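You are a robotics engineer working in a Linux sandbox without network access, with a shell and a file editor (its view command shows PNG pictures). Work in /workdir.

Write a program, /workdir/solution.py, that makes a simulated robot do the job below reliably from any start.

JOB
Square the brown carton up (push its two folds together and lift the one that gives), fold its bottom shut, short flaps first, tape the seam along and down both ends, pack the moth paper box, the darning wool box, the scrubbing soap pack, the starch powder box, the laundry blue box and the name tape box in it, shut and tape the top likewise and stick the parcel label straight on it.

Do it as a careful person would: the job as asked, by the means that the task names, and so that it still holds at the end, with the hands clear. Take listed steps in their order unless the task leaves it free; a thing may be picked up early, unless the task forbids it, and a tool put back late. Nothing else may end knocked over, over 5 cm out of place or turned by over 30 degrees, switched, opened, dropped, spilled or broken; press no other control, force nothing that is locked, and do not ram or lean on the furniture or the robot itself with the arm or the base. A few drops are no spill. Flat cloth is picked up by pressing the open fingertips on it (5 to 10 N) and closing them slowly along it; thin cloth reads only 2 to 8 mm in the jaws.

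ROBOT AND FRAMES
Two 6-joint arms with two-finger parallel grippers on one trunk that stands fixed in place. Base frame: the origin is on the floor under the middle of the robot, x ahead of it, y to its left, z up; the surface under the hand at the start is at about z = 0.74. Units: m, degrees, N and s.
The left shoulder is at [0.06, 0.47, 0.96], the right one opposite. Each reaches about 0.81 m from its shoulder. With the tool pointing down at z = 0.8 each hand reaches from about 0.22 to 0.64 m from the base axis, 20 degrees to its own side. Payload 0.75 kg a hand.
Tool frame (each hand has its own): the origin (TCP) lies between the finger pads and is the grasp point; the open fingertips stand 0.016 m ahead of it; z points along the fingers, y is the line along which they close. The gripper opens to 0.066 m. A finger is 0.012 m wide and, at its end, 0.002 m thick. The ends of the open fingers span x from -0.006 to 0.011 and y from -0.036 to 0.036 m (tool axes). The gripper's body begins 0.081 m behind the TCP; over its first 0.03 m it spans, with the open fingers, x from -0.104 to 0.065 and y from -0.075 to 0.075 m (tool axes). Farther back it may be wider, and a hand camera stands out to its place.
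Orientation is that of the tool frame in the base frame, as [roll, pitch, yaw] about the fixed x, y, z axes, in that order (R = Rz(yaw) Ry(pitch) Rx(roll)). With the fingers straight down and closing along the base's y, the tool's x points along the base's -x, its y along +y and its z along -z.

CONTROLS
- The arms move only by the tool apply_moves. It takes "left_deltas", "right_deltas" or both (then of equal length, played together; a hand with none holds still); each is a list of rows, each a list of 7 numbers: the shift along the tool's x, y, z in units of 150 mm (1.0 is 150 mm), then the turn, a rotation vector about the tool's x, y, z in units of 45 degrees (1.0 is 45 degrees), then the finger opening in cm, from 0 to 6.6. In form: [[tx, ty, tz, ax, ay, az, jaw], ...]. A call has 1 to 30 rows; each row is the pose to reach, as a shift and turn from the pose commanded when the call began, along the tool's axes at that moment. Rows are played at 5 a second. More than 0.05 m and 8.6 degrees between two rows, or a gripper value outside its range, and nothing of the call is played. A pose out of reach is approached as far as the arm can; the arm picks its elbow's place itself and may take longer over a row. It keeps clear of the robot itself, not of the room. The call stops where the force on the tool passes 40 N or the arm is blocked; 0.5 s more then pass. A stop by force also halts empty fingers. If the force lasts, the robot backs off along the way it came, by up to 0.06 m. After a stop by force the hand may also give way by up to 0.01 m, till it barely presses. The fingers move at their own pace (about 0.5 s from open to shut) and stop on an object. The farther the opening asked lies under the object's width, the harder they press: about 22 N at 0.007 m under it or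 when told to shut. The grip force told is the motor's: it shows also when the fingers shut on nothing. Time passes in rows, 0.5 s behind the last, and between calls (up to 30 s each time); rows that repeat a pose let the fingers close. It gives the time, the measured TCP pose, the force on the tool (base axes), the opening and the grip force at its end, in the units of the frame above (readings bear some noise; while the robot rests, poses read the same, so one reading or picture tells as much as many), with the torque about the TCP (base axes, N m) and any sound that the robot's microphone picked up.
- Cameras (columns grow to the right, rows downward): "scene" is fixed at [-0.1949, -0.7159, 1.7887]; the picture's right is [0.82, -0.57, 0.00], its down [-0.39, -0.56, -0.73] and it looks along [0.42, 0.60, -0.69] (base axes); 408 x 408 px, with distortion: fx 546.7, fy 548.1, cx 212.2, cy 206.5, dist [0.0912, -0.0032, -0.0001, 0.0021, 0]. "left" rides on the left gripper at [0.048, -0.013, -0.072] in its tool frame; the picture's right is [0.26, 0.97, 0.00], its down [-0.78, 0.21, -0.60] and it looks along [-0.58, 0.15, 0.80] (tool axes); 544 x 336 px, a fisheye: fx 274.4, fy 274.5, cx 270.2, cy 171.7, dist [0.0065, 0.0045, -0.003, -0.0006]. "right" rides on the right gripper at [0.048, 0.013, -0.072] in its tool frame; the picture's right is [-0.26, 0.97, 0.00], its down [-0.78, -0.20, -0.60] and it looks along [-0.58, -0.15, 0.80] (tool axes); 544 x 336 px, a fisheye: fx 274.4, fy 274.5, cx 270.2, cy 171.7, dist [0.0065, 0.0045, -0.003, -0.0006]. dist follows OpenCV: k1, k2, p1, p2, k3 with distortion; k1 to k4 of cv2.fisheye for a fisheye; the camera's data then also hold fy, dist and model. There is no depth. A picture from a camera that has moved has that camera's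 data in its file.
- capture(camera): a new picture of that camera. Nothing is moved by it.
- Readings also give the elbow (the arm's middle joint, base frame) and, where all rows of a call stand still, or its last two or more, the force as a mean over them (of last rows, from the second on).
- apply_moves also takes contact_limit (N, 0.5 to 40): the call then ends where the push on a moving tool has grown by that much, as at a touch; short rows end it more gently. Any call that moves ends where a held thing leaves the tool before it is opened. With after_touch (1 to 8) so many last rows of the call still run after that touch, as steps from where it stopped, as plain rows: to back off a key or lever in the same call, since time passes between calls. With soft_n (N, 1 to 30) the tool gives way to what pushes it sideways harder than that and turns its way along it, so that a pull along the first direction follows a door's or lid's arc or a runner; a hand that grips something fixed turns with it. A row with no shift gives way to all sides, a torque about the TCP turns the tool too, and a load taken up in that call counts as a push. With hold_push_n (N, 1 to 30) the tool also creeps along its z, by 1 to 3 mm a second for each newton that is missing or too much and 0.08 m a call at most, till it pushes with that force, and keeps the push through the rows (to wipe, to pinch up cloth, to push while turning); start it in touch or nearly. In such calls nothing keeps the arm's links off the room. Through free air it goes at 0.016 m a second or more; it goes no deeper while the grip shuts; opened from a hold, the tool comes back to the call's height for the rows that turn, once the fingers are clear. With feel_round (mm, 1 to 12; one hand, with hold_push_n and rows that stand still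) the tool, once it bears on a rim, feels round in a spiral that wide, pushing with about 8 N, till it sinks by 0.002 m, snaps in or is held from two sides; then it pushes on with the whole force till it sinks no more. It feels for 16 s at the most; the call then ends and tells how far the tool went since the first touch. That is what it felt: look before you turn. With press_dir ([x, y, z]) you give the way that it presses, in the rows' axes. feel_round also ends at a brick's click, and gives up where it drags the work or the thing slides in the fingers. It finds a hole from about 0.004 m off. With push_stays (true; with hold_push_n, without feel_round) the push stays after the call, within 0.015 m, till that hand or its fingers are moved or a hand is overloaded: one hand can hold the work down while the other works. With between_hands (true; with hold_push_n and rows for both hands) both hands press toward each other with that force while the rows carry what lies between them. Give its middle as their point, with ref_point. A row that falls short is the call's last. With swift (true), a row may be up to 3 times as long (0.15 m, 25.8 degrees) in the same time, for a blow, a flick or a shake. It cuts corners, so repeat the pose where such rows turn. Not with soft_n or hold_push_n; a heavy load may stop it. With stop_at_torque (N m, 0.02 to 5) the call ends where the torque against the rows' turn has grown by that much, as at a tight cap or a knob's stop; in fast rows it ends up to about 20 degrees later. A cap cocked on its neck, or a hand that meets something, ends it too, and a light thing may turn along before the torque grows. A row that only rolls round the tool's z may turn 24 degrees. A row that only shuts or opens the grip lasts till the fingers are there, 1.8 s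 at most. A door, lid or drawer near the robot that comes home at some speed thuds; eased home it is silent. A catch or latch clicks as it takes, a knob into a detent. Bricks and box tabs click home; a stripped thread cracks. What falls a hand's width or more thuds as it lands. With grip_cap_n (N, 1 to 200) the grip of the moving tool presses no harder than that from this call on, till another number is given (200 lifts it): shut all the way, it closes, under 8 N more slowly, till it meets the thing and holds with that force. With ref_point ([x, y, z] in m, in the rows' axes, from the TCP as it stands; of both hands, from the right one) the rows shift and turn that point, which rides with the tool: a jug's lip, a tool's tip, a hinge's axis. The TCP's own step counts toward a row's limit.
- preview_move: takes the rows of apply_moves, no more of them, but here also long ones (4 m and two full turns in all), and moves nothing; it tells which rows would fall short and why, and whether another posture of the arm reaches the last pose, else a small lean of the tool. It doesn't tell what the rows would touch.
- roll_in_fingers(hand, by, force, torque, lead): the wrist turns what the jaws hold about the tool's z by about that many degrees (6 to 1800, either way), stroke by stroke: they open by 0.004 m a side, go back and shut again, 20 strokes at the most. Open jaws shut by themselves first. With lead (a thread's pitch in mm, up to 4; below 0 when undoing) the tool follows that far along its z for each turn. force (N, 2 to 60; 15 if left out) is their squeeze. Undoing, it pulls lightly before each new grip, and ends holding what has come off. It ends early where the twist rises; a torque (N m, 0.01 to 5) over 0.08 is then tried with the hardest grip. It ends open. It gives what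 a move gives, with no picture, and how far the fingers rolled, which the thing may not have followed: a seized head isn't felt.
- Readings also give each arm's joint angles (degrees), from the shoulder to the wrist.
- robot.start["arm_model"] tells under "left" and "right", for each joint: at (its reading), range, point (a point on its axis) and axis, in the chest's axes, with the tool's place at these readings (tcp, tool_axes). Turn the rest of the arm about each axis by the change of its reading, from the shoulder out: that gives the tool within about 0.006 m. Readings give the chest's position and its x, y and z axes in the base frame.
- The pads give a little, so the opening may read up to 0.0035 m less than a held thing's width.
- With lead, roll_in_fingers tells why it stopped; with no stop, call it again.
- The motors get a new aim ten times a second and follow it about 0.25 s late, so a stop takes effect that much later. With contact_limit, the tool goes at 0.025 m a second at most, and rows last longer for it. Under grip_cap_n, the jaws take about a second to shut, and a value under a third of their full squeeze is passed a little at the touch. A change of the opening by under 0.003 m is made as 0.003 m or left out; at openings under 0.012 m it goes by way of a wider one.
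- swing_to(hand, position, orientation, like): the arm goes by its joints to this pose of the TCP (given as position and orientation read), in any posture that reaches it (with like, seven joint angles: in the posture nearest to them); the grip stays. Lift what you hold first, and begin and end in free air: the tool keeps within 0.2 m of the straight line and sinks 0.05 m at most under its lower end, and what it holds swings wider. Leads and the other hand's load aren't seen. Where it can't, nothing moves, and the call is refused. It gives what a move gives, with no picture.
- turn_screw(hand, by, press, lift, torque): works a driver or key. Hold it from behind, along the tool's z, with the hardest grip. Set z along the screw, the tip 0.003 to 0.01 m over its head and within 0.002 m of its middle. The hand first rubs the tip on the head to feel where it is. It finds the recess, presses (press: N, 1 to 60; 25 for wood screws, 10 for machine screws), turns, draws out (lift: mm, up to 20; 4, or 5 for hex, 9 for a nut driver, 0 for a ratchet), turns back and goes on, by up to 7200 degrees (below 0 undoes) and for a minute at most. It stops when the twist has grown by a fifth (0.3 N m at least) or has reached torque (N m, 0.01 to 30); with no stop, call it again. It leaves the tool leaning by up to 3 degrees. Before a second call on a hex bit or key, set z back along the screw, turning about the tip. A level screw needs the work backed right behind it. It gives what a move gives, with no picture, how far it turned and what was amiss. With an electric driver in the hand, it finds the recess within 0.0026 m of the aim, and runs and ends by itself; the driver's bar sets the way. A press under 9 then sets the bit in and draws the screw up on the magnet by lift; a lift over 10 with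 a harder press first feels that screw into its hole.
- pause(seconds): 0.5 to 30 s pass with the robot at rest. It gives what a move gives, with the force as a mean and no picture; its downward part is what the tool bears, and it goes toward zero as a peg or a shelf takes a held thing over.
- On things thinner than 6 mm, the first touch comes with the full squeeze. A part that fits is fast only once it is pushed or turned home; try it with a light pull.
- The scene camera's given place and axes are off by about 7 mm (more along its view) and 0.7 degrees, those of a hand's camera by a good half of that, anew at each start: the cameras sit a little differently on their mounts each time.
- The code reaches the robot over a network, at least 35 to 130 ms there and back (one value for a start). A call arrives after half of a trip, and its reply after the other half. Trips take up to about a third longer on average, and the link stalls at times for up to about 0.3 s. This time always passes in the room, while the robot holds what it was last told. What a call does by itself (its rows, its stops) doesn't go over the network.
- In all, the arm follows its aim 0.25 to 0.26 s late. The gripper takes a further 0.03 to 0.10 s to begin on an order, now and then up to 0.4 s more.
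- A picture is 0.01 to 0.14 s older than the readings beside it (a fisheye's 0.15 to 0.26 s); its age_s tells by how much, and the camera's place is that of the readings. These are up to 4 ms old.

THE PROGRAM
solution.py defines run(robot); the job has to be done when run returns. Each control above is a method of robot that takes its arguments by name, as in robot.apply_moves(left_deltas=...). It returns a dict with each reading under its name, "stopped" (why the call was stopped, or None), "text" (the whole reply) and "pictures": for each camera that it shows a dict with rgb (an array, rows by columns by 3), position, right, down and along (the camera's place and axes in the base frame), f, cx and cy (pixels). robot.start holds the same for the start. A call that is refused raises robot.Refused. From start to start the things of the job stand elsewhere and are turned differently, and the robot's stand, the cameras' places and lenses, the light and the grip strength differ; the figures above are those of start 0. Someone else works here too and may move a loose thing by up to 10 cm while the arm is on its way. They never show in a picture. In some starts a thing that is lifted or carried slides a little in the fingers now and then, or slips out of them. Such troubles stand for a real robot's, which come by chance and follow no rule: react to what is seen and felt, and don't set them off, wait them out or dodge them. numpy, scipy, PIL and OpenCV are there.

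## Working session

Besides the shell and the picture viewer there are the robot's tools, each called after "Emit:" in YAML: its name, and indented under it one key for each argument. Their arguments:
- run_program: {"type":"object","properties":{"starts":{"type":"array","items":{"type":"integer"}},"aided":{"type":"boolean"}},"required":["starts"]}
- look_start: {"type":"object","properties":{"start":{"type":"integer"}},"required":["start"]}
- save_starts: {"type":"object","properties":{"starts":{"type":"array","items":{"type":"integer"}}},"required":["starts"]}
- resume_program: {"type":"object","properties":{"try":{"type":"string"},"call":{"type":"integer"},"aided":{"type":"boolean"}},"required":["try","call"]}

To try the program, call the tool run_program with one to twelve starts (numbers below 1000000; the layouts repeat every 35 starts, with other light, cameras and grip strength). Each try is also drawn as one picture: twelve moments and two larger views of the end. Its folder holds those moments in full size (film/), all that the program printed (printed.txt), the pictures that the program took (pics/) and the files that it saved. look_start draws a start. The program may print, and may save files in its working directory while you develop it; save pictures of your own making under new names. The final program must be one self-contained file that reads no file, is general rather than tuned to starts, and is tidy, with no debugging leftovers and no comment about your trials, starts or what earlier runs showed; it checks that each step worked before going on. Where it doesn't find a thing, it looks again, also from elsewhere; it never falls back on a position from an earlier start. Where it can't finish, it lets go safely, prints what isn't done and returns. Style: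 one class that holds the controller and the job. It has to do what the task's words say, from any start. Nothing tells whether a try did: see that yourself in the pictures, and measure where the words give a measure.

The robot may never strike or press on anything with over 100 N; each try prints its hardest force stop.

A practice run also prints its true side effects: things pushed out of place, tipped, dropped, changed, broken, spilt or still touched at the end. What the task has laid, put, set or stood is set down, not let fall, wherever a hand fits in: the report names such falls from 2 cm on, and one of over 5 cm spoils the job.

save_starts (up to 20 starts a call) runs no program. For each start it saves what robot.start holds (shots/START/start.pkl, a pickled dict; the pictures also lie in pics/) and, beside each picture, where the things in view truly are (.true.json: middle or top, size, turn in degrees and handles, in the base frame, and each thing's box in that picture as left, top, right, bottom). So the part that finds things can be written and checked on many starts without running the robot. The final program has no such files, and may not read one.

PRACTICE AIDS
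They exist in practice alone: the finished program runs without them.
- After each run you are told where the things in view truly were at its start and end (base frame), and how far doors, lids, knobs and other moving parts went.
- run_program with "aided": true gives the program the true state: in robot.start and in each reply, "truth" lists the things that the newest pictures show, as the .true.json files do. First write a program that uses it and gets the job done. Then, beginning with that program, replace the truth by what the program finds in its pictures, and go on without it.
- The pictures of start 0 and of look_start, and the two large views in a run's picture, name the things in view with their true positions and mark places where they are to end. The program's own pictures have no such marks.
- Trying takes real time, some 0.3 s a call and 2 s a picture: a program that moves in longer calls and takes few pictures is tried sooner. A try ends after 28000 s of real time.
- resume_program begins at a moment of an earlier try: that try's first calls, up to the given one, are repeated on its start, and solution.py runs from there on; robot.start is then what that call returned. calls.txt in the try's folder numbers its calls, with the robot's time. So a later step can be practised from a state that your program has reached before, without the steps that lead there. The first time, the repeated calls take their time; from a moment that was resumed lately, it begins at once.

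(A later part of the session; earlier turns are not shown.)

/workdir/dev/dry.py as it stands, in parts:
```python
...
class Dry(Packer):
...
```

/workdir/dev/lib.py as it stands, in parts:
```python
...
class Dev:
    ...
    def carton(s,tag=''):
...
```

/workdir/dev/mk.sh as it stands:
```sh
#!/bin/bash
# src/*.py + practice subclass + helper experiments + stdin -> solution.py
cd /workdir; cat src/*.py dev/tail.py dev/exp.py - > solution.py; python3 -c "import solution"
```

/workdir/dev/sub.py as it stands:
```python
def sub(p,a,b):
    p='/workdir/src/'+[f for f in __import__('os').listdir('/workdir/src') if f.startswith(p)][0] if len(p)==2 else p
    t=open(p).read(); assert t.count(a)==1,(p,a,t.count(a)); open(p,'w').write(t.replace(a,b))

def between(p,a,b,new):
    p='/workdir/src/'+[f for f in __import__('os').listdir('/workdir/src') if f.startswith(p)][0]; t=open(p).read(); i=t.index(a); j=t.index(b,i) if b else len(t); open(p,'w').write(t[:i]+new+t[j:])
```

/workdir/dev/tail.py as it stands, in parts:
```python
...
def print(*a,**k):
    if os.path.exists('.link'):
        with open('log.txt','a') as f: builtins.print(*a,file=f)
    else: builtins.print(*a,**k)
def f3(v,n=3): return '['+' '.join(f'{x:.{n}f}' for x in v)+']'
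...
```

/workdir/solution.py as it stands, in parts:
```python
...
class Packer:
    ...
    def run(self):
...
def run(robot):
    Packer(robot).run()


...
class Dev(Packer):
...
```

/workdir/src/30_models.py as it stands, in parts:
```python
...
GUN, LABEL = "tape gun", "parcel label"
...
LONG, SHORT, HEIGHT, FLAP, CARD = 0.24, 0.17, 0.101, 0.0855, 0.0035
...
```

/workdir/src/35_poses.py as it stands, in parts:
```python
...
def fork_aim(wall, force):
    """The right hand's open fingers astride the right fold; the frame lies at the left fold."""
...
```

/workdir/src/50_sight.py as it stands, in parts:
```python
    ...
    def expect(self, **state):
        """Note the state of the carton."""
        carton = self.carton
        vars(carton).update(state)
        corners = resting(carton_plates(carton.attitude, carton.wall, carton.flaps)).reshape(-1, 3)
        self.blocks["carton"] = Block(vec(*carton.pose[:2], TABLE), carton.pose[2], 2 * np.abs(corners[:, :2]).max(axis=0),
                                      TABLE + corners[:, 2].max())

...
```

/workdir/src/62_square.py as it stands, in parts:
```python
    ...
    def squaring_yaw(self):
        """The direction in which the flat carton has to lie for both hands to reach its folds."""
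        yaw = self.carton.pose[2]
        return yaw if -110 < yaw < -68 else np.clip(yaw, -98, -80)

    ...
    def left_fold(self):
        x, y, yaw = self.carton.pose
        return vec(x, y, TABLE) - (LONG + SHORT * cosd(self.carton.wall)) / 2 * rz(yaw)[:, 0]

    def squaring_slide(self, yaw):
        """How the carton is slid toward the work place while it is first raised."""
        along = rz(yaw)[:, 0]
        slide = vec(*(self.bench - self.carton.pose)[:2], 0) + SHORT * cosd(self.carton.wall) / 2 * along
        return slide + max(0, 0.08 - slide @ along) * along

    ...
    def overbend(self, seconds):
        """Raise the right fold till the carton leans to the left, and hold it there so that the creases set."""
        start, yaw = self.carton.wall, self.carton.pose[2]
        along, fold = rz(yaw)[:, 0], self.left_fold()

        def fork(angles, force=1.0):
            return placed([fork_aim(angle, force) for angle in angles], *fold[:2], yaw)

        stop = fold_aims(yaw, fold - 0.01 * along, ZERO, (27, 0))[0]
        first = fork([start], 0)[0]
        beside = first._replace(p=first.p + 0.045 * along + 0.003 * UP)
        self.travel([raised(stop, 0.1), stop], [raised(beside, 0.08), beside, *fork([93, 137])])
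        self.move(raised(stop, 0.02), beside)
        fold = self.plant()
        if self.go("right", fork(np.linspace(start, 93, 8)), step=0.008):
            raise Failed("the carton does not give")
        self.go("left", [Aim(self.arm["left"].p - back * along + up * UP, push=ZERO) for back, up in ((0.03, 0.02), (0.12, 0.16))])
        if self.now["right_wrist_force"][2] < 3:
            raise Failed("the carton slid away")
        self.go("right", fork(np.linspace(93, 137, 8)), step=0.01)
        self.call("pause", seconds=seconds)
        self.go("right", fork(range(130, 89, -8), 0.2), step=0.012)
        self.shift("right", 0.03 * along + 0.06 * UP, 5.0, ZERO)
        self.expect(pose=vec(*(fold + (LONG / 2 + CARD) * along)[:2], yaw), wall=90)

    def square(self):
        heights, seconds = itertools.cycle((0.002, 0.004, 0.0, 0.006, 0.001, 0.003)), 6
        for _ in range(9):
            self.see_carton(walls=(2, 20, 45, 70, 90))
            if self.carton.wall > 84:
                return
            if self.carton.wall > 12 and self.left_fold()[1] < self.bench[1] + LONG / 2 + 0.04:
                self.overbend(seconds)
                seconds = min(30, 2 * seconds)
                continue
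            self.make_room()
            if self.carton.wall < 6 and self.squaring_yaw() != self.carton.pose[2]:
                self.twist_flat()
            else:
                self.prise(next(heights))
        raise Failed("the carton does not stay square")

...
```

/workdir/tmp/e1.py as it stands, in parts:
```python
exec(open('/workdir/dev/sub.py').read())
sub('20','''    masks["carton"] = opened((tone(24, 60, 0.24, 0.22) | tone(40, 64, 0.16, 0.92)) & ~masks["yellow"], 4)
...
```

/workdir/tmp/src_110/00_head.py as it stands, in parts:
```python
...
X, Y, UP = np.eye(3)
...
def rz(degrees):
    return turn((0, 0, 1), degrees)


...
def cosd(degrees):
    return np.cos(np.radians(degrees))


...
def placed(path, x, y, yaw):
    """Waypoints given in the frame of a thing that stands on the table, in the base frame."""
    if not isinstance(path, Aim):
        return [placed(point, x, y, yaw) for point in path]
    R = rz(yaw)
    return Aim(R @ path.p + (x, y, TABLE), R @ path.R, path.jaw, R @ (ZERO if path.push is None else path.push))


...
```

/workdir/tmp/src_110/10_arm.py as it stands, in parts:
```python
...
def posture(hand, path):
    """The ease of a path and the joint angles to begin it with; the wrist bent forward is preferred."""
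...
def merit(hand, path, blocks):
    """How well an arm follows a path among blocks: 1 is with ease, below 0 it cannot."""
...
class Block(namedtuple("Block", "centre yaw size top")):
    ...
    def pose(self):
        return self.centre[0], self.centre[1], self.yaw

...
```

```bash
cd /workdir; python3 - <<'E'
exec(open('dev/sub.py').read())
sub('62','first.p + 0.045 * along + 0.003 * UP','first.p + 0.032 * along + 0.003 * UP')
sub('62','''+ SHORT * cosd(self.carton.wall) / 2 * along
        return slide''','''+ (SHORT * cosd(self.carton.wall) / 2 - 0.022) * along
        return slide''')
sub('62','''self.bench[1] + LONG / 2 + 0.04:''','''self.bench[1] + LONG / 2 + 0.055:''')
E
cat > tmp/fk.py <<'E'
exec(open('/workdir/dev/dry.py').read().split("if __name__")[0])
for n in range(35):
  o=[]
  for wall in (13,22):
    d=Dry(n); yaw=d.squaring_yaw(); along,far,_=rz(yaw).T; d.carton.pose[2]=yaw; sl=d.squaring_slide(yaw)
    d.expect(pose=d.carton.pose+(*(sl-.0*along)[:2],0),wall=wall)
    fold=d.left_fold()+.012*X
    P=placed([fork_aim(a,0) for a in (wall,wall,24,30,60,93,137)],*fold[:2],yaw); P[0]=P[0]._replace(p=P[0].p+.032*along+.003*UP)
    o.append('%.1f/%.1f'%(merit('right',P,[d.blocks['feeder'],d.blocks[LABEL]]),posture('right',P)[0]))
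  P=placed([fork_aim(a,0) for a in (24,30,60,93,137)],fold[0],.19,yaw); o.append('far %.1f'%posture('right',P)[0])
  if any('1.0/1.0'!=x for x in o[:2]) or o[2]!='far 1.0': print(n,'yaw %.0f'%yaw,f3(d.blocks['feeder'].centre[:2]),f3(fold),*o)
E
python3 tmp/fk.py
```

```text
0 yaw -80 [0.366 -0.358] [0.368 0.149 0.740] 0.7/1.0 1.0/1.0 far 0.9
5 yaw -79 [0.470 -0.491] [0.375 0.101 0.740] 1.0/1.0 1.0/1.0 far 0.6
7 yaw -83 [0.472 -0.542] [0.382 0.097 0.740] 1.0/1.0 1.0/1.0 far 0.9
13 yaw -80 [0.385 -0.540] [0.388 0.039 0.740] 1.0/1.0 1.0/1.0 far 0.3
14 yaw -83 [0.465 -0.532] [0.387 0.055 0.740] 1.0/1.0 1.0/1.0 far 0.8
16 yaw -75 [0.396 -0.494] [0.368 0.103 0.740] 1.0/1.0 1.0/1.0 far 0.2
19 yaw -80 [0.395 -0.430] [0.368 0.149 0.740] 1.0/1.0 1.0/1.0 far 0.9
24 yaw -90 [0.486 -0.355] [0.392 0.151 0.740] -0.2/1.0 1.0/1.0 far 1.0
27 yaw -80 [0.594 -0.465] [0.368 0.149 0.740] 1.0/1.0 1.0/1.0 far 0.9
28 yaw -80 [0.580 -0.492] [0.368 0.149 0.740] 1.0/1.0 1.0/1.0 far 0.9
29 yaw -74 [0.676 -0.420] [0.360 0.126 0.740] 1.0/1.0 1.0/1.0 far 0.3
31 yaw -90 [0.486 -0.355] [0.392 0.151 0.740] -0.2/1.0 1.0/1.0 far 1.0
32 yaw -72 [0.490 -0.369] [0.350 0.144 0.740] -0.1/1.0 1.0/1.0 far 0.3
```

```bash
cd /workdir; dev/mk.sh <<'E'
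def trial(robot):
    d=Dev(robot); d.LIMIT=1300; d.quiet=True; d.run()
E
rm -rf tmp/src_112; cp -r src tmp/src_112; python3 -c "import solution"; tail -20 solution.py
```

```text
            f=o if os.path.exists(f'/workdir/runs/{o}.state') else f'{run}/ready'
            s=(cls or Fine)(robot,f); s.n=n; return s
class Step(Dev):
    quiet=True; fine=False
    def move(s,left=None,right=None,**kw):
        P={h:p for h,p in zip(HANDS,(left,right)) if p is not None}
        if not s.fine or any(isinstance(p,Aim) for p in P.values()): return Dev.move(s,left,right,**kw)
        n=len(next(iter(P.values())))
        for i in range(0,n,s.fine):
            r=Dev.move(s,**{h:p[i:i+s.fine] for h,p in P.items()},**kw); s.probe(list(P))
            if r: return r
    def probe(s,hands):
        s.pic('scene',f'{s.n:04d}_s'); o=[]
        for t in s.last:
            n=t['name']
            if n=='brown carton': c=A(t['centre']); o.append(f"C{f3(c[:2])} {t['yaw']:.0f}")
            elif n.startswith('brown carton') and 'flap' in n and ('top' in n)==(s.carton.attitude==UPRIGHT) and 'now' in t: o.append(n.split()[2][:2]+f"={t['now']:.0f}")
        print(s.n,*sorted(o),*[f"{h[0]} tip{f3(s.point(h,TIP))} e{f3((s.pose(h)[0]-s.arm[h].p)*1000,0)} F{f3(s.now[h+'_wrist_force'],0)}" for h in hands])
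def trial(robot):
    d=Dev(robot); d.LIMIT=1300; d.quiet=True; d.run()
```

Emit:
run_program:
  starts: [70,71,73,76,77,83,87,94,97,99,102,104]
  aided: true

```text
start 70: the program ran to its end; ended at 1932 s after 865 calls; force stops 0; side effects: none; picture: runs/112_start70/film.png
truly, at the start (base frame, m): brown carton middle [0.342, 0.287, 0.742], turned -58.0 degrees; moth paper box middle [0.563, 0.373, 0.752], turned 109.0 degrees; brown carton inside top [0.305, 0.263, 0.828], turned -58.0 degrees; darning wool box middle [0.456, 0.606, 0.755], turned -22.0 degrees; scrubbing soap pack middle [0.493, 0.503, 0.757], turned -178.0 degrees; starch powder box middle [0.67, 0.411, 0.759], turned 6.0 degrees; laundry blue box middle [0.284, 0.538, 0.755], turned 99.0 degrees; name tape box middle [0.627, 0.518, 0.753], turned -101.0 degrees; parcel label middle [0.344, -0.344, 0.815], turned -122.0 degrees; brown carton back bottom flap middle [0.353, 0.093, 0.752], turned to 0.0 degrees (shut 90.0, open 0.0); brown carton back wall middle [0.432, 0.142, 0.752], turned to 178.0 degrees (shut 90.0, open 0.0); brown carton left wall middle [0.324, 0.316, 0.749], turned to 2.0 degrees (shut 90.0, open 0.0); brown carton left top flap middle [0.4, 0.364, 0.749], turned to 0.0 degrees (shut 90.0, open 0.0); brown carton left bottom flap middle [0.248, 0.269, 0.749], turned to 0.0 degrees (shut 90.0, open 0.0); brown carton front bottom flap middle [0.263, 0.237, 0.742], turned to 0.0 degrees (shut 90.0, open 0.0); brown carton front top flap middle [0.422, 0.336, 0.742], turned to 0.0 degrees (shut 90.0, open 0.0)
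truly, at the end (base frame, m): brown carton middle [0.287, 0.024, 0.876], turned -87.0 degrees; moth paper box middle [0.563, 0.373, 0.752], turned 109.0 degrees; brown carton inside top [0.374, 0.028, 0.921], turned -87.0 degrees; darning wool box middle [0.456, 0.606, 0.755], turned -22.0 degrees; scrubbing soap pack middle [0.317, 0.662, 0.757], turned -174.0 degrees; starch powder box middle [0.67, 0.411, 0.759], turned 6.0 degrees; laundry blue box middle [0.284, 0.538, 0.755], turned 99.0 degrees; name tape box middle [0.627, 0.518, 0.753], turned -101.0 degrees; parcel label middle [0.344, -0.344, 0.815], turned -122.0 degrees; label feeder middle [0.366, -0.358, 0.777], turned -122.0 degrees; brown carton left bottom flap middle [0.37, 0.106, 0.921], turned to 92.9 degrees (shut 90.0, open 0.0); brown carton right wall middle [0.38, -0.094, 0.876], turned to 89.4 degrees (shut 90.0, open 0.0); brown carton left top flap middle [0.368, 0.149, 0.787], turned to 0.0 degrees (shut 90.0, open 0.0); red tape gun middle [0.547, -0.288, 0.795], turned 13.0 degrees
truly, parts that move: brown carton back bottom flap turns from 90 (shut) to 0 (open) degrees: 0 at the start, -50.2 to 90.3 on the way, 90.1 at the end; brown carton back wall turns from 90 (shut) to 0 (open) degrees: 178 at the start, 45 to 178 on the way, 90.6 at the end; brown carton left wall turns from 90 (shut) to 0 (open) degrees: 2 at the start, 2 to 135 on the way, 89.4 at the end; brown carton left top flap turns from 90 (shut) to 0 (open) degrees: 0 at the start, 0 to 0 on the way, 0 at the end; brown carton left bottom flap turns from 90 (shut) to 0 (open) degrees: 0 at the start, 0 to 151.5 on the way, 92.9 at the end; brown carton front bottom flap turns from 90 (shut) to 0 (open) degrees: 0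 at the start, -52 to 90.4 on the way, 90.4 at the end; brown carton front top flap turns from 90 (shut) to 0 (open) degrees: 0 at the start, -0.6 to 1.7 on the way, 1.7 at the end; brown carton back top flap turns from 90 (shut) to 0 (open) degrees: 0 at the start, -0.8 to 1.5 on the way, -0.8 at the end

start 71: the program ran to its end; ended at 844 s after 365 calls; force stops 0; side effects: post gun on the floor; picture: runs/112_start71/film.png
truly, at the start (base frame, m): brown carton middle [0.45, 0.085, 0.742], turned -90.0 degrees; moth paper box middle [0.516, 0.488, 0.752], turned 122.0 degrees; brown carton inside top [0.405, 0.085, 0.828], turned -90.0 degrees; darning wool box middle [0.688, 0.298, 0.755], turned -20.0 degrees; scrubbing soap pack middle [0.355, 0.29, 0.757], turned 4.0 degrees; starch powder box middle [0.531, 0.26, 0.759], turned -9.0 degrees; laundry blue box middle [0.32, 0.435, 0.755], turned -121.0 degrees; name tape box middle [0.617, 0.175, 0.753], turned 85.0 degrees; parcel label middle [0.51, -0.455, 0.815], turned -90.0 degrees; brown carton back bottom flap middle [0.356, -0.085, 0.752], turned to 0.0 degrees (shut 90.0, open 0.0); brown carton left bottom flap middle [0.36, 0.12, 0.749], turned to 0.0 degrees (shut 90.0, open 0.0); brown carton left wall middle [0.45, 0.12, 0.749], turned to 2.0 degrees (shut 90.0, open 0.0); brown carton front bottom flap middle [0.356, 0.085, 0.742], turned to 0.0 degrees (shut 90.0, open 0.0); brown carton back wall middle [0.45, -0.085, 0.752], turned to 178.0 degrees (shut 90.0, open 0.0); brown carton left top flap middle [0.54, 0.12, 0.749], turned to 0.0 degrees (shut 90.0, open 0.0); brown carton front top flap middle [0.544, 0.085, 0.742], turned to 0.0 degrees (shut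 90.0, open 0.0)
truly, at the end (base frame, m): brown carton middle [0.289, 0.104, 0.876], turned -87.0 degrees; moth paper box middle [0.516, 0.488, 0.752], turned 122.0 degrees; brown carton inside top [0.376, 0.108, 0.921], turned -87.0 degrees; darning wool box middle [0.688, 0.298, 0.755], turned -20.0 degrees; scrubbing soap pack middle [0.451, 0.392, 0.757], turned -42.0 degrees; starch powder box middle [0.398, 0.575, 0.759], turned 47.0 degrees; laundry blue box middle [0.32, 0.435, 0.755], turned -121.0 degrees; name tape box middle [0.617, 0.175, 0.753], turned 85.0 degrees; parcel label middle [0.51, -0.455, 0.815], turned -90.0 degrees; brown carton left wall middle [0.37, 0.228, 0.876], turned to 89.2 degrees (shut 90.0, open 0.0); brown carton left bottom flap middle [0.371, 0.185, 0.921], turned to 93.0 degrees (shut 90.0, open 0.0); label feeder middle [0.536, -0.455, 0.777], turned -90.0 degrees; brown carton left top flap middle [0.37, 0.228, 0.787], turned to 0.1 degrees (shut 90.0, open 0.0); brown carton front bottom flap middle [0.323, 0.105, 0.953], turned to 52.9 degrees (shut 90.0, open 0.0); brown carton back bottom flap middle [0.428, 0.108, 0.953], turned to 53.0 degrees (shut 90.0, open 0.0); brown carton back wall middle [0.462, 0.109, 0.876], turned to 90.8 degrees (shut 90.0, open 0.0)
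truly, parts that move: brown carton back bottom flap turns from 90 (shut) to 0 (open) degrees: 0 at the start, -48.5 to 90.4 on the way, 53 at the end; brown carton left bottom flap turns from 90 (shut) to 0 (open) degrees: 0 at the start, 0 to 153.4 on the way, 93 at the end; brown carton left wall turns from 90 (shut) to 0 (open) degrees: 2 at the start, 2 to 135 on the way, 89.2 at the end; brown carton front bottom flap turns from 90 (shut) to 0 (open) degrees: 0 at the start, -56.1 to 90.3 on the way, 52.9 at the end; brown carton back wall turns from 90 (shut) to 0 (open) degrees: 178 at the start, 45 to 178 on the way, 90.8 at the end; brown carton left top flap turns from 90 (shut) to 0 (open) degrees: 0 at the start, 0 to 0.1 on the way, 0.1 at the end; brown carton front top flap turns from 90 (shut) to 0 (open) degrees: 0 at the start, -0.1 to 1.9 on the way, 0.9 at the end; brown carton back top flap turns from 90 (shut) to 0 (open) degrees: 0 at the start, -4.3 to 0.2 on the way, 0.2 at the end

start 73: the program ran to its end; ended at 1959 s after 862 calls; force stops 0; side effects: none; picture: runs/112_start73/film.png
truly, at the start (base frame, m): brown carton middle [0.45, 0.185, 0.742], turned -90.0 degrees; moth paper box middle [0.644, 0.291, 0.752], turned -3.0 degrees; brown carton inside top [0.405, 0.185, 0.828], turned -90.0 degrees; darning wool box middle [0.599, 0.429, 0.755], turned -102.0 degrees; scrubbing soap pack middle [0.332, 0.366, 0.757], turned 24.0 degrees; starch powder box middle [0.631, 0.549, 0.759], turned 148.0 degrees; laundry blue box middle [0.518, 0.495, 0.755], turned -89.0 degrees; name tape box middle [0.454, 0.41, 0.753], turned 177.0 degrees; parcel label middle [0.51, -0.355, 0.815], turned -90.0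 degrees; brown carton back bottom flap middle [0.356, 0.015, 0.752], turned to 0.0 degrees (shut 90.0, open 0.0); brown carton right bottom flap middle [0.36, -0.02, 0.745], turned to -0.0 degrees (shut 90.0, open 0.0); brown carton back wall middle [0.45, 0.015, 0.752], turned to 178.0 degrees (shut 90.0, open 0.0); brown carton front bottom flap middle [0.356, 0.185, 0.742], turned to 0.0 degrees (shut 90.0, open 0.0); brown carton right wall middle [0.45, -0.02, 0.745], turned to 2.0 degrees (shut 90.0, open 0.0); brown carton left bottom flap middle [0.36, 0.22, 0.749], turned to 0.0 degrees (shut 90.0, open 0.0); brown carton left wall middle [0.45, 0.22, 0.749], turned to 2.0 degrees (shut 90.0, open 0.0)
truly, at the end (base frame, m): brown carton middle [0.47, 0.031, 0.792], turned -86.0 degrees; parcel label middle [0.347, -0.025, 0.845], turned 4.0 degrees; label feeder middle [0.536, -0.355, 0.777], turned -90.0 degrees; brown carton left wall middle [0.375, 0.147, 0.792], turned to 90.5 degrees (shut 90.0, open 0.0); brown carton left top flap middle [0.377, 0.104, 0.839], turned to 90.0 degrees (shut 90.0, open 0.0)
truly, parts that move: brown carton back bottom flap turns from 90 (shut) to 0 (open) degrees: 0 at the start, -55.4 to 90.3 on the way, 90 at the end; brown carton right bottom flap turns from 90 (shut) to 0 (open) degrees: -0 at the start, -0 to 145.8 on the way, 89.7 at the end; brown carton back wall turns from 90 (shut) to 0 (open) degrees: 178 at the start, 45 to 178 on the way, 89.5 at the end; brown carton front bottom flap turns from 90 (shut) to 0 (open) degrees: 0 at the start, -52.8 to 90.4 on the way, 90 at the end; brown carton right wall turns from 90 (shut) to 0 (open) degrees: 2 at the start, 2 to 135 on the way, 90.5 at the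 end; brown carton left bottom flap turns from 90 (shut) to 0 (open) degrees: 0 at the start, 0 to 151.3 on the way, 89.7 at the end; brown carton left wall turns from 90 (shut) to 0 (open) degrees: 2 at the start, 2 to 135 on the way, 90.5 at the end; brown carton back top flap turns from 90 (shut) to 0 (open) degrees: 0 at the start, -61.5 to 90.4 on the way, 90.2 at the end

start 76: the program ran to its end; ended at 2005 s after 890 calls; force stops 0; side effects: none; picture: runs/112_start76/film.png
truly, at the start (base frame, m): brown carton middle [0.398, 0.138, 0.742], turned -87.0 degrees; moth paper box middle [0.466, 0.388, 0.752], turned 76.0 degrees; brown carton inside top [0.353, 0.135, 0.828], turned -87.0 degrees; darning wool box middle [0.585, 0.459, 0.755], turned 173.0 degrees; scrubbing soap pack middle [0.355, 0.363, 0.757], turned -157.0 degrees; starch powder box middle [0.339, 0.55, 0.759], turned -126.0 degrees; laundry blue box middle [0.455, 0.515, 0.755], turned 140.0 degrees; name tape box middle [0.616, 0.136, 0.753], turned 67.0 degrees; parcel label middle [0.475, -0.442, 0.815], turned -103.0 degrees; brown carton back bottom flap middle [0.313, -0.037, 0.752], turned to 0.0 degrees (shut 90.0, open 0.0); brown carton front bottom flap middle [0.304, 0.133, 0.742], turned to 0.0 degrees (shut 90.0, open 0.0); brown carton left bottom flap middle [0.306, 0.168, 0.749], turned to 0.0 degrees (shut 90.0, open 0.0); brown carton back wall middle [0.406, -0.032, 0.752], turned to 178.0 degrees (shut 90.0, open 0.0); brown carton left wall middle [0.396, 0.173, 0.749], turned to 2.0 degrees (shut 90.0, open 0.0); brown carton back top flap middle [0.5, -0.027, 0.752], turned to 0.0 degrees (shut 90.0, open 0.0); brown carton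 front top flap middle [0.491, 0.143, 0.742], turned to 0.0 degrees (shut 90.0, open 0.0)
truly, at the end (base frame, m): brown carton middle [0.469, 0.091, 0.792], turned -88.0 degrees; parcel label middle [0.346, 0.035, 0.845], turned 1.0 degrees; label feeder middle [0.5, -0.448, 0.777], turned -103.0 degrees; brown carton left top flap middle [0.38, 0.165, 0.839], turned to 90.0 degrees (shut 90.0, open 0.0); brown carton left wall middle [0.378, 0.209, 0.792], turned to 89.5 degrees (shut 90.0, open 0.0); red tape gun middle [0.414, -0.239, 0.769], turned 23.0 degrees; brown carton back top flap middle [0.339, 0.084, 0.843], turned to 90.3 degrees (shut 90.0, open 0.0)
truly, parts that move: brown carton back bottom flap turns from 90 (shut) to 0 (open) degrees: 0 at the start, -55.2 to 90.4 on the way, 90 at the end; brown carton front bottom flap turns from 90 (shut) to 0 (open) degrees: 0 at the start, -50.8 to 90.5 on the way, 90 at the end; brown carton left bottom flap turns from 90 (shut) to 0 (open) degrees: 0 at the start, 0 to 149.9 on the way, 89.7 at the end; brown carton back wall turns from 90 (shut) to 0 (open) degrees: 178 at the start, 45 to 178 on the way, 90.5 at the end; brown carton left wall turns from 90 (shut) to 0 (open) degrees: 2 at the start, 2 to 135 on the way, 89.5 at the end; brown carton back top flap turns from 90 (shut) to 0 (open) degrees: 0 at the start, -55.7 to 90.3 on the way, 90.3 at the end; brown carton front top flap turns from 90 (shut) to 0 (open) degrees: 0 at the start, -47.6 to 90.3 on the way, 90.2 at the end; brown carton left top flap turns from 90 (shut) to 0 (open) degrees: 0 at the start, 0 to 108.2 on the way, 90 at the end

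start 77: the program ran to its end; ended at 1912 s after 825 calls; force stops 0; side effects: none; picture: runs/112_start77/film.png
truly, at the start (base frame, m): brown carton middle [0.345, 0.061, 0.742], turned -83.0 degrees; moth paper box middle [0.373, 0.422, 0.752], turned 114.0 degrees; brown carton inside top [0.301, 0.055, 0.828], turned -83.0 degrees; darning wool box middle [0.468, 0.248, 0.755], turned 177.0 degrees; scrubbing soap pack middle [0.304, 0.269, 0.757], turned -16.0 degrees; starch powder box middle [0.605, 0.229, 0.759], turned 4.0 degrees; laundry blue box middle [0.52, 0.356, 0.755], turned -14.0 degrees; name tape box middle [0.561, 0.034, 0.753], turned 141.0 degrees; parcel label middle [0.448, -0.552, 0.815], turned -67.0 degrees; brown carton back bottom flap middle [0.273, -0.119, 0.752], turned to 0.0 degrees (shut 90.0, open 0.0); brown carton front bottom flap middle [0.252, 0.049, 0.742], turned to 0.0 degrees (shut 90.0, open 0.0); brown carton back wall middle [0.366, -0.108, 0.752], turned to 178.0 degrees (shut 90.0, open 0.0); brown carton left bottom flap middle [0.252, 0.085, 0.749], turned to 0.0 degrees (shut 90.0, open 0.0); brown carton left wall middle [0.341, 0.095, 0.749], turned to 2.0 degrees (shut 90.0, open 0.0); brown carton left top flap middle [0.43, 0.106, 0.749], turned to 0.0 degrees (shut 90.0, open 0.0); brown carton back top flap middle [0.459, -0.097, 0.752], turned to 0.0 degrees (shut 90.0, open 0.0)
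truly, at the end (base frame, m): brown carton middle [0.457, 0.023, 0.792], turned -88.0 degrees; laundry blue box middle [0.328, 0.007, 0.76], turned 94.0 degrees; parcel label middle [0.329, -0.026, 0.845], turned 1.0 degrees; label feeder middle [0.472, -0.541, 0.777], turned -67.0 degrees; red tape gun middle [0.428, -0.344, 0.769], turned -6.0 degrees; brown carton left wall middle [0.367, 0.139, 0.792], turned to 87.8 degrees (shut 90.0, open 0.0); brown carton left top flap middle [0.37, 0.096, 0.839], turned to 90.0 degrees (shut 90.0, open 0.0)
truly, parts that move: brown carton back bottom flap turns from 90 (shut) to 0 (open) degrees: 0 at the start, -50.6 to 90.3 on the way, 90 at the end; brown carton front bottom flap turns from 90 (shut) to 0 (open) degrees: 0 at the start, -53.5 to 90.3 on the way, 90 at the end; brown carton back wall turns from 90 (shut) to 0 (open) degrees: 178 at the start, 45 to 178 on the way, 92.2 at the end; brown carton left bottom flap turns from 90 (shut) to 0 (open) degrees: 0 at the start, 0 to 150 on the way, 89.7 at the end; brown carton left wall turns from 90 (shut) to 0 (open) degrees: 2 at the start, 2 to 135 on the way, 87.8 at the end; brown carton left top flap turns from 90 (shut) to 0 (open) degrees: 0 at the start, 0 to 108.1 on the way, 90 at the end; brown carton back top flap turns from 90 (shut) to 0 (open) degrees: 0 at the start, -53.3 to 90.3 on the way, 90.3 at the end; brown carton front top flap turns from 90 (shut) to 0 (open) degrees: 0 at the start, -45.6 to 90.3 on the way, 90.2 at the end

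start 83: the program ran to its end; ended at 1236 s after 600 calls; force stops 0; side effects: none; picture: runs/112_start83/film.png
truly, at the start (base frame, m): brown carton middle [0.359, 0.002, 0.742], turned -80.0 degrees; moth paper box middle [0.653, 0.253, 0.752], turned -110.0 degrees; brown carton inside top [0.315, -0.005, 0.828], turned -80.0 degrees; darning wool box middle [0.446, 0.373, 0.755], turned 7.0 degrees; scrubbing soap pack middle [0.431, 0.218, 0.757], turned 5.0 degrees; starch powder box middle [0.583, 0.437, 0.759], turned 46.0 degrees; laundry blue box middle [0.4, 0.462, 0.755], turned -21.0 degrees; name tape box middle [0.552, 0.225, 0.753], turned 30.0 degrees; parcel label middle [0.362, -0.554, 0.815], turned -58.0 degrees; brown carton left bottom flap middle [0.264, 0.021, 0.749], turned to 0.0 degrees (shut 90.0, open 0.0); brown carton front bottom flap middle [0.266, -0.014, 0.742], turned to 0.0 degrees (shut 90.0, open 0.0); brown carton left wall middle [0.353, 0.037, 0.749], turned to 2.0 degrees (shut 90.0, open 0.0); brown carton back bottom flap middle [0.296, -0.181, 0.752], turned to 0.0 degrees (shut 90.0, open 0.0); brown carton back wall middle [0.388, -0.165, 0.752], turned to 178.0 degrees (shut 90.0, open 0.0); brown carton left top flap middle [0.441, 0.052, 0.749], turned to 0.0 degrees (shut 90.0, open 0.0); brown carton front top flap middle [0.451, 0.018, 0.742], turned to 0.0 degrees (shut 90.0, open 0.0)
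truly, at the end (base frame, m): brown carton middle [0.297, 0.01, 0.792], turned 92.0 degrees; moth paper box middle [0.59, 0.275, 0.752], turned -111.0 degrees; darning wool box middle [0.337, 0.361, 0.755], turned 67.0 degrees; scrubbing soap pack middle [0.494, 0.536, 0.757], turned -21.0 degrees; starch powder box middle [0.583, 0.437, 0.759], turned 46.0 degrees; laundry blue box middle [0.4, 0.462, 0.755], turned -21.0 degrees; name tape box middle [0.548, 0.297, 0.753], turned 69.0 degrees; parcel label middle [0.362, -0.554, 0.815], turned -58.0 degrees; label feeder middle [0.384, -0.54, 0.777], turned -58.0 degrees; red tape gun middle [0.477, -0.353, 0.769], turned 0.0 degrees; brown carton right top flap middle [0.379, 0.135, 0.882], turned to -0.0 degrees (shut 90.0, open 0.0); brown carton left top flap middle [0.388, -0.108, 0.882], turned to 0.0 degrees (shut 90.0, open 0.0); brown carton right wall middle [0.379, 0.135, 0.792], turned to 89.4 degrees (shut 90.0, open 0.0)
truly, parts that move: brown carton left bottom flap turns from 90 (shut) to 0 (open) degrees: 0 at the start, -0.9 to 149.2 on the way, 90 at the end; brown carton front bottom flap turns from 90 (shut) to 0 (open) degrees: 0 at the start, -57.1 to 90.4 on the way, 90.3 at the end; brown carton left wall turns from 90 (shut) to 0 (open) degrees: 2 at the start, 2 to 135 on the way, 89.4 at the end; brown carton back bottom flap turns from 90 (shut) to 0 (open) degrees: 0 at the start, -66.8 to 90.3 on the way, 90.3 at the end; brown carton back wall turns from 90 (shut) to 0 (open) degrees: 178 at the start, 45 to 178 on the way, 90.6 at the end; brown carton left top flap turns from 90 (shut) to 0 (open) degrees: 0 at the start, 0 to 0 on the way, 0 at the end; brown carton front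 top flap turns from 90 (shut) to 0 (open) degrees: 0 at the start, -49 to 8.1 on the way, -24 at the end; brown carton back top flap turns from 90 (shut) to 0 (open) degrees: 0 at the start, -53.3 to 4.8 on the way, -26.3 at the end

start 87: the program ran to its end; ended at 1892 s after 850 calls; force stops 0; side effects: none; picture: runs/112_start87/film.png
truly, at the start (base frame, m): moth paper box middle [0.659, 0.27, 0.752], turned -38.0 degrees; brown carton inside top [0.455, 0.035, 0.828], turned -90.0 degrees; darning wool box middle [0.554, 0.296, 0.755], turned -101.0 degrees; scrubbing soap pack middle [0.5, 0.194, 0.757], turned 178.0 degrees; starch powder box middle [0.638, 0.383, 0.759], turned 1.0 degrees; laundry blue box middle [0.494, 0.417, 0.755], turned -171.0 degrees; name tape box middle [0.358, 0.329, 0.753], turned -81.0 degrees; parcel label middle [0.56, -0.505, 0.815], turned -90.0 degrees; brown carton back bottom flap middle [0.406, -0.135, 0.752], turned to 0.0 degrees (shut 90.0, open 0.0); brown carton front bottom flap middle [0.406, 0.035, 0.742], turned to 0.0 degrees (shut 90.0, open 0.0); brown carton right bottom flap middle [0.41, -0.17, 0.745], turned to -0.0 degrees (shut 90.0, open 0.0); brown carton left bottom flap middle [0.41, 0.07, 0.749], turned to 0.0 degrees (shut 90.0, open 0.0); brown carton back wall middle [0.5, -0.135, 0.752], turned to 178.0 degrees (shut 90.0, open 0.0); brown carton right wall middle [0.5, -0.17, 0.745], turned to 2.0 degrees (shut 90.0, open 0.0); brown carton left wall middle [0.5, 0.07, 0.749], turned to 2.0 degrees (shut 90.0, open 0.0); brown carton back top flap middle [0.594, -0.135, 0.752], turned to 0.0 degrees (shut 90.0, open 0.0)
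truly, at the end (base frame, m): brown carton middle [0.469, 0.025, 0.792], turned -86.0 degrees; parcel label middle [0.337, -0.025, 0.845], turned 4.0 degrees; label feeder middle [0.586, -0.505, 0.777], turned -90.0 degrees; red tape gun middle [0.529, -0.342, 0.769], turned 4.0 degrees; brown carton left wall middle [0.374, 0.141, 0.792], turned to 90.2 degrees (shut 90.0, open 0.0); brown carton left top flap middle [0.377, 0.098, 0.839], turned to 90.0 degrees (shut 90.0, open 0.0)
truly, parts that move: brown carton back bottom flap turns from 90 (shut) to 0 (open) degrees: 0 at the start, -54.5 to 90.4 on the way, 90 at the end; brown carton front bottom flap turns from 90 (shut) to 0 (open) degrees: 0 at the start, -47.8 to 90.4 on the way, 90 at the end; brown carton right bottom flap turns from 90 (shut) to 0 (open) degrees: -0 at the start, -0 to 150.2 on the way, 89.7 at the end; brown carton left bottom flap turns from 90 (shut) to 0 (open) degrees: 0 at the start, 0 to 148.1 on the way, 89.8 at the end; brown carton back wall turns from 90 (shut) to 0 (open) degrees: 178 at the start, 45 to 178 on the way, 89.8 at the end; brown carton right wall turns from 90 (shut) to 0 (open) degrees: 2 at the start, 2 to 135 on the way, 90.2 at the end; brown carton left wall turns from 90 (shut) to 0 (open) degrees: 2 at the start, 2 to 135 on the way, 90.2 at the end; brown carton back top flap turns from 90 (shut) to 0 (open) degrees: 0 at the start, -56 to 90.5 on the way, 90.3 at the end

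start 94: the program ran to its end; ended at 3103 s after 1292 calls; force stops 1, the hardest at 41 N; side effects: none; picture: runs/112_start94/film.png
truly, at the start (base frame, m): brown carton middle [0.4, 0.185, 0.742], turned -90.0 degrees; moth paper box middle [0.593, 0.334, 0.752], turned -112.0 degrees; brown carton inside top [0.355, 0.185, 0.828], turned -90.0 degrees; darning wool box middle [0.454, 0.462, 0.755], turned -38.0 degrees; scrubbing soap pack middle [0.423, 0.579, 0.757], turned -139.0 degrees; starch powder box middle [0.531, 0.577, 0.759], turned 159.0 degrees; laundry blue box middle [0.628, 0.451, 0.755], turned -169.0 degrees; name tape box middle [0.576, 0.197, 0.753], turned 76.0 degrees; parcel label middle [0.46, -0.355, 0.815], turned -90.0 degrees; brown carton back bottom flap middle [0.306, 0.015, 0.752], turned to 0.0 degrees (shut 90.0, open 0.0); brown carton right bottom flap middle [0.31, -0.02, 0.745], turned to -0.0 degrees (shut 90.0, open 0.0); brown carton back wall middle [0.4, 0.015, 0.752], turned to 178.0 degrees (shut 90.0, open 0.0); brown carton right wall middle [0.4, -0.02, 0.745], turned to 2.0 degrees (shut 90.0, open 0.0); brown carton left bottom flap middle [0.31, 0.22, 0.749], turned to 0.0 degrees (shut 90.0, open 0.0); brown carton front bottom flap middle [0.306, 0.185, 0.742], turned to 0.0 degrees (shut 90.0, open 0.0); brown carton left wall middle [0.4, 0.22, 0.749], turned to 2.0 degrees (shut 90.0, open 0.0)
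truly, at the end (base frame, m): brown carton middle [0.457, 0.038, 0.792], turned -86.0 degrees; parcel label middle [0.334, -0.02, 0.845], turned 3.0 degrees; label feeder middle [0.486, -0.355, 0.777], turned -90.0 degrees; brown carton left wall middle [0.361, 0.151, 0.792], turned to 88.9 degrees (shut 90.0, open 0.0); brown carton left top flap middle [0.365, 0.108, 0.839], turned to 90.0 degrees (shut 90.0, open 0.0); red tape gun middle [0.427, -0.197, 0.769], turned 2.0 degrees
truly, parts that move: brown carton back bottom flap turns from 90 (shut) to 0 (open) degrees: 0 at the start, -53.2 to 90.4 on the way, 90 at the end; brown carton right bottom flap turns from 90 (shut) to 0 (open) degrees: -0 at the start, -0 to 149.6 on the way, 89.7 at the end; brown carton back wall turns from 90 (shut) to 0 (open) degrees: 178 at the start, 45 to 178 on the way, 91.1 at the end; brown carton right wall turns from 90 (shut) to 0 (open) degrees: 2 at the start, 2 to 135 on the way, 88.9 at the end; brown carton left bottom flap turns from 90 (shut) to 0 (open) degrees: 0 at the start, 0 to 153.3 on the way, 89.7 at the end; brown carton front bottom flap turns from 90 (shut) to 0 (open) degrees: 0 at the start, -50.3 to 90.4 on the way, 90 at the end; brown carton left wall turns from 90 (shut) to 0 (open) degrees: 2 at the start, 2 to 135 on the way, 88.9 at the end; brown carton back top flap turns from 90 (shut) to 0 (open) degrees: 0 at the start, -53.4 to 90.4 on the way, 90.3 at the end

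start 97: the program ran to its end; ended at 1932 s after 878 calls; force stops 0; side effects: none; picture: runs/112_start97/film.png
truly, at the start (base frame, m): brown carton middle [0.414, 0.128, 0.742], turned -65.0 degrees; moth paper box middle [0.608, 0.38, 0.752], turned 169.0 degrees; brown carton inside top [0.374, 0.11, 0.828], turned -65.0 degrees; darning wool box middle [0.484, 0.467, 0.755], turned 46.0 degrees; scrubbing soap pack middle [0.344, 0.344, 0.757], turned 50.0 degrees; starch powder box middle [0.608, 0.236, 0.759], turned 101.0 degrees; laundry blue box middle [0.346, 0.514, 0.755], turned 81.0 degrees; name tape box middle [0.589, 0.464, 0.753], turned 175.0 degrees; parcel label middle [0.57, -0.474, 0.815], turned -70.0 degrees; brown carton front bottom flap middle [0.329, 0.089, 0.742], turned to 0.0 degrees (shut 90.0, open 0.0); brown carton left bottom flap middle [0.318, 0.122, 0.749], turned to 0.0 degrees (shut 90.0, open 0.0); brown carton back bottom flap middle [0.401, -0.065, 0.752], turned to 0.0 degrees (shut 90.0, open 0.0); brown carton left wall middle [0.399, 0.16, 0.749], turned to 2.0 degrees (shut 90.0, open 0.0); brown carton back wall middle [0.486, -0.025, 0.752], turned to 178.0 degrees (shut 90.0, open 0.0); brown carton front top flap middle [0.499, 0.168, 0.742], turned to 0.0 degrees (shut 90.0, open 0.0); brown carton left top flap middle [0.481, 0.198, 0.749], turned to 0.0 degrees (shut 90.0, open 0.0)
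truly, at the end (base frame, m): brown carton middle [0.462, 0.022, 0.792], turned -86.0 degrees; parcel label middle [0.335, -0.026, 0.845], turned 3.0 degrees; label feeder middle [0.595, -0.465, 0.777], turned -70.0 degrees; red tape gun middle [0.471, -0.236, 0.769], turned 3.0 degrees; brown carton left wall middle [0.368, 0.138, 0.792], turned to 90.2 degrees (shut 90.0, open 0.0)
truly, parts that move: brown carton front bottom flap turns from 90 (shut) to 0 (open) degrees: 0 at the start, -51.2 to 90.4 on the way, 90 at the end; brown carton left bottom flap turns from 90 (shut) to 0 (open) degrees: 0 at the start, 0 to 149.7 on the way, 89.7 at the end; brown carton back bottom flap turns from 90 (shut) to 0 (open) degrees: 0 at the start, -54.2 to 90.4 on the way, 90 at the end; brown carton left wall turns from 90 (shut) to 0 (open) degrees: 2 at the start, 2 to 135 on the way, 90.2 at the end; brown carton back wall turns from 90 (shut) to 0 (open) degrees: 178 at the start, 45 to 178 on the way, 89.8 at the end; brown carton front top flap turns from 90 (shut) to 0 (open) degrees: 0 at the start, -45.8 to 90.3 on the way, 90.2 at the end; brown carton left top flap turns from 90 (shut) to 0 (open) degrees: 0 at the start, 0 to 108 on the way, 90 at the end; brown carton back top flap turns from 90 (shut) to 0 (open) degrees: 0 at the start, -56.4 to 90.3 on the way, 90.3 at the end

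start 99: the program ran to its end; ended at 2080 s after 879 calls; force stops 0; side effects: none; picture: runs/112_start99/film.png
truly, at the start (base frame, m): brown carton middle [0.432, 0.115, 0.742], turned -74.0 degrees; moth paper box middle [0.682, 0.23, 0.752], turned 48.0 degrees; brown carton inside top [0.389, 0.103, 0.828], turned -74.0 degrees; darning wool box middle [0.657, 0.525, 0.755], turned -170.0 degrees; scrubbing soap pack middle [0.458, 0.323, 0.757], turned -54.0 degrees; starch powder box middle [0.616, 0.412, 0.759], turned -162.0 degrees; laundry blue box middle [0.378, 0.439, 0.755], turned 166.0 degrees; name tape box middle [0.53, 0.55, 0.753], turned -175.0 degrees; parcel label middle [0.653, -0.409, 0.815], turned -116.0 degrees; brown carton front bottom flap middle [0.342, 0.09, 0.742], turned to 0.0 degrees (shut 90.0, open 0.0); brown carton back bottom flap middle [0.388, -0.074, 0.752], turned to 0.0 degrees (shut 90.0, open 0.0); brown carton left bottom flap middle [0.336, 0.125, 0.749], turned to 0.0 degrees (shut 90.0, open 0.0); brown carton back wall middle [0.478, -0.048, 0.752], turned to 178.0 degrees (shut 90.0, open 0.0); brown carton left wall middle [0.423, 0.149, 0.749], turned to 2.0 degrees (shut 90.0, open 0.0); brown carton front top flap middle [0.522, 0.141, 0.742], turned to 0.0 degrees (shut 90.0, open 0.0); brown carton back top flap middle [0.569, -0.023, 0.752], turned to 0.0 degrees (shut 90.0, open 0.0)
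truly, at the end (base frame, m): brown carton middle [0.466, 0.025, 0.792], turned -85.0 degrees; parcel label middle [0.338, -0.022, 0.845], turned 5.0 degrees; brown carton left wall middle [0.37, 0.14, 0.792], turned to 90.4 degrees (shut 90.0, open 0.0)
truly, parts that move: brown carton front bottom flap turns from 90 (shut) to 0 (open) degrees: 0 at the start, -52.5 to 90.4 on the way, 90 at the end; brown carton back bottom flap turns from 90 (shut) to 0 (open) degrees: 0 at the start, -51.9 to 90.4 on the way, 90 at the end; brown carton left bottom flap turns from 90 (shut) to 0 (open) degrees: 0 at the start, 0 to 152.2 on the way, 89.8 at the end; brown carton back wall turns from 90 (shut) to 0 (open) degrees: 178 at the start, 45 to 178 on the way, 89.6 at the end; brown carton left wall turns from 90 (shut) to 0 (open) degrees: 2 at the start, 2 to 135 on the way, 90.4 at the end; brown carton front top flap turns from 90 (shut) to 0 (open) degrees: 0 at the start, -36.3 to 90.3 on the way, 90.2 at the end; brown carton back top flap turns from 90 (shut) to 0 (open) degrees: 0 at the start, -73.7 to 90.4 on the way, 90.3 at the end; brown carton left top flap turns from 90 (shut) to 0 (open) degrees: 0 at the start, -0.6 to 108 on the way, 90 at the end

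start 102: the program ran to its end; ended at 230 s after 84 calls; force stops 0; side effects: none; picture: runs/112_start102/film.png
truly, at the start (base frame, m): brown carton middle [0.4, 0.257, 0.742], turned -72.0 degrees; moth paper box middle [0.622, 0.304, 0.752], turned -53.0 degrees; brown carton inside top [0.358, 0.243, 0.828], turned -72.0 degrees; darning wool box middle [0.405, 0.59, 0.755], turned -25.0 degrees; scrubbing soap pack middle [0.475, 0.458, 0.757], turned -9.0 degrees; starch powder box middle [0.637, 0.608, 0.759], turned -85.0 degrees; laundry blue box middle [0.364, 0.465, 0.755], turned 22.0 degrees; name tape box middle [0.654, 0.122, 0.753], turned -74.0 degrees; parcel label middle [0.464, -0.371, 0.815], turned -85.0 degrees; brown carton back bottom flap middle [0.364, 0.066, 0.752], turned to 0.0 degrees (shut 90.0, open 0.0); brown carton right bottom flap middle [0.379, 0.034, 0.745], turned to -0.0 degrees (shut 90.0, open 0.0); brown carton back wall middle [0.453, 0.096, 0.752], turned to 178.0 degrees (shut 90.0, open 0.0); brown carton left wall middle [0.389, 0.29, 0.749], turned to 2.0 degrees (shut 90.0, open 0.0); brown carton left top flap middle [0.475, 0.318, 0.749], turned to 0.0 degrees (shut 90.0, open 0.0); brown carton left bottom flap middle [0.304, 0.262, 0.749], turned to 0.0 degrees (shut 90.0, open 0.0); red tape gun middle [0.444, -0.195, 0.769], turned 5.0 degrees
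truly, at the end (base frame, m): moth paper box middle [0.622, 0.304, 0.752], turned -53.0 degrees; brown carton inside top [0.358, 0.243, 0.828], turned -72.0 degrees; darning wool box middle [0.405, 0.59, 0.755], turned -25.0 degrees; scrubbing soap pack middle [0.475, 0.458, 0.757], turned -9.0 degrees; starch powder box middle [0.637, 0.608, 0.759], turned -85.0 degrees; laundry blue box middle [0.364, 0.465, 0.755], turned 22.0 degrees; name tape box middle [0.654, 0.122, 0.753], turned -74.0 degrees; parcel label middle [0.464, -0.371, 0.815], turned -85.0 degrees; label feeder middle [0.489, -0.368, 0.777], turned -85.0 degrees; brown carton left wall middle [0.389, 0.29, 0.749], turned to 2.0 degrees (shut 90.0, open 0.0); brown carton left bottom flap middle [0.304, 0.262, 0.749], turned to 0.0 degrees (shut 90.0, open 0.0); brown carton left top flap middle [0.475, 0.318, 0.749], turned to 0.0 degrees (shut 90.0, open 0.0); brown carton front bottom flap middle [0.311, 0.228, 0.742], turned to 0.0 degrees (shut 90.0, open 0.0); brown carton front top flap middle [0.489, 0.286, 0.742], turned to 0.0 degrees (shut 90.0, open 0.0); red tape gun middle [0.444, -0.195, 0.769], turned 5.0 degrees
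truly, parts that move: brown carton back bottom flap turns from 90 (shut) to 0 (open) degrees: 0 at the start, 0 to 0 on the way, 0 at the end; brown carton right bottom flap turns from 90 (shut) to 0 (open) degrees: -0 at the start, -0 to -0 on the way, -0 at the end; brown carton back wall turns from 90 (shut) to 0 (open) degrees: 178 at the start, 178 to 178 on the way, 178 at the end; brown carton left wall turns from 90 (shut) to 0 (open) degrees: 2 at the start, 2 to 2 on the way, 2 at the end; brown carton left top flap turns from 90 (shut) to 0 (open) degrees: 0 at the start, 0 to 0 on the way, 0 at the end; brown carton left bottom flap turns from 90 (shut) to 0 (open) degrees: 0 at the start, 0 to 0 on the way, 0 at the end; brown carton front bottom flap turns from 90 (shut) to 0 (open) degrees: 0 at the start, 0 to 0 on the way, 0 at the end; brown carton back top flap turns from 90 (shut) to 0 (open) degrees: 0 at the start, 0 to 0 on the way, 0 at the end

start 104: the program ran to its end; ended at 2169 s after 907 calls; force stops 0; side effects: none; picture: runs/112_start104/film.png
truly, at the start (base frame, m): moth paper box middle [0.6, 0.283, 0.752], turned -176.0 degrees; brown carton inside top [0.405, -0.015, 0.828], turned -90.0 degrees; darning wool box middle [0.455, 0.277, 0.755], turned -66.0 degrees; scrubbing soap pack middle [0.368, 0.387, 0.757], turned 85.0 degrees; starch powder box middle [0.608, 0.383, 0.759], turned 76.0 degrees; laundry blue box middle [0.33, 0.281, 0.755], turned 54.0 degrees; name tape box middle [0.638, -0.067, 0.753], turned 130.0 degrees; parcel label middle [0.51, -0.555, 0.815], turned -90.0 degrees; brown carton back bottom flap middle [0.356, -0.185, 0.752], turned to 0.0 degrees (shut 90.0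, open 0.0); brown carton front bottom flap middle [0.356, -0.015, 0.742], turned to 0.0 degrees (shut 90.0, open 0.0); brown carton back wall middle [0.45, -0.185, 0.752], turned to 178.0 degrees (shut 90.0, open 0.0); brown carton left bottom flap middle [0.36, 0.02, 0.749], turned to 0.0 degrees (shut 90.0, open 0.0); brown carton left wall middle [0.45, 0.02, 0.749], turned to 2.0 degrees (shut 90.0, open 0.0); brown carton back top flap middle [0.544, -0.185, 0.752], turned to 0.0 degrees (shut 90.0, open 0.0); brown carton front top flap middle [0.544, -0.015, 0.742], turned to 0.0 degrees (shut 90.0, open 0.0); brown carton left top flap middle [0.54, 0.02, 0.749], turned to 0.0 degrees (shut 90.0, open 0.0)
truly, at the end (base frame, m): brown carton middle [0.474, 0.027, 0.792], turned -88.0 degrees; parcel label middle [0.345, -0.021, 0.845], turned 2.0 degrees; red tape gun middle [0.477, -0.393, 0.769], turned 5.0 degrees; label feeder middle [0.536, -0.555, 0.777], turned -90.0 degrees; brown carton left wall middle [0.382, 0.142, 0.792], turned to 87.8 degrees (shut 90.0, open 0.0)
truly, parts that move: brown carton back bottom flap turns from 90 (shut) to 0 (open) degrees: 0 at the start, -65.7 to 90.3 on the way, 90 at the end; brown carton front bottom flap turns from 90 (shut) to 0 (open) degrees: 0 at the start, -30.3 to 90.3 on the way, 90 at the end; brown carton back wall turns from 90 (shut) to 0 (open) degrees: 178 at the start, 45 to 178 on the way, 92.2 at the end; brown carton left bottom flap turns from 90 (shut) to 0 (open) degrees: 0 at the start, 0 to 148.6 on the way, 89.7 at the end; brown carton left wall turns from 90 (shut) to 0 (open) degrees: 2 at the start, 2 to 135 on the way, 87.8 at the end; brown carton back top flap turns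 from 90 (shut) to 0 (open) degrees: 0 at the start, -53.1 to 90.4 on the way, 90.2 at the end; brown carton front top flap turns from 90 (shut) to 0 (open) degrees: 0 at the start, -49.8 to 90.3 on the way, 90.2 at the end; brown carton left top flap turns from 90 (shut) to 0 (open) degrees: 0 at the start, -0.1 to 108.2 on the way, 90 at the end
```

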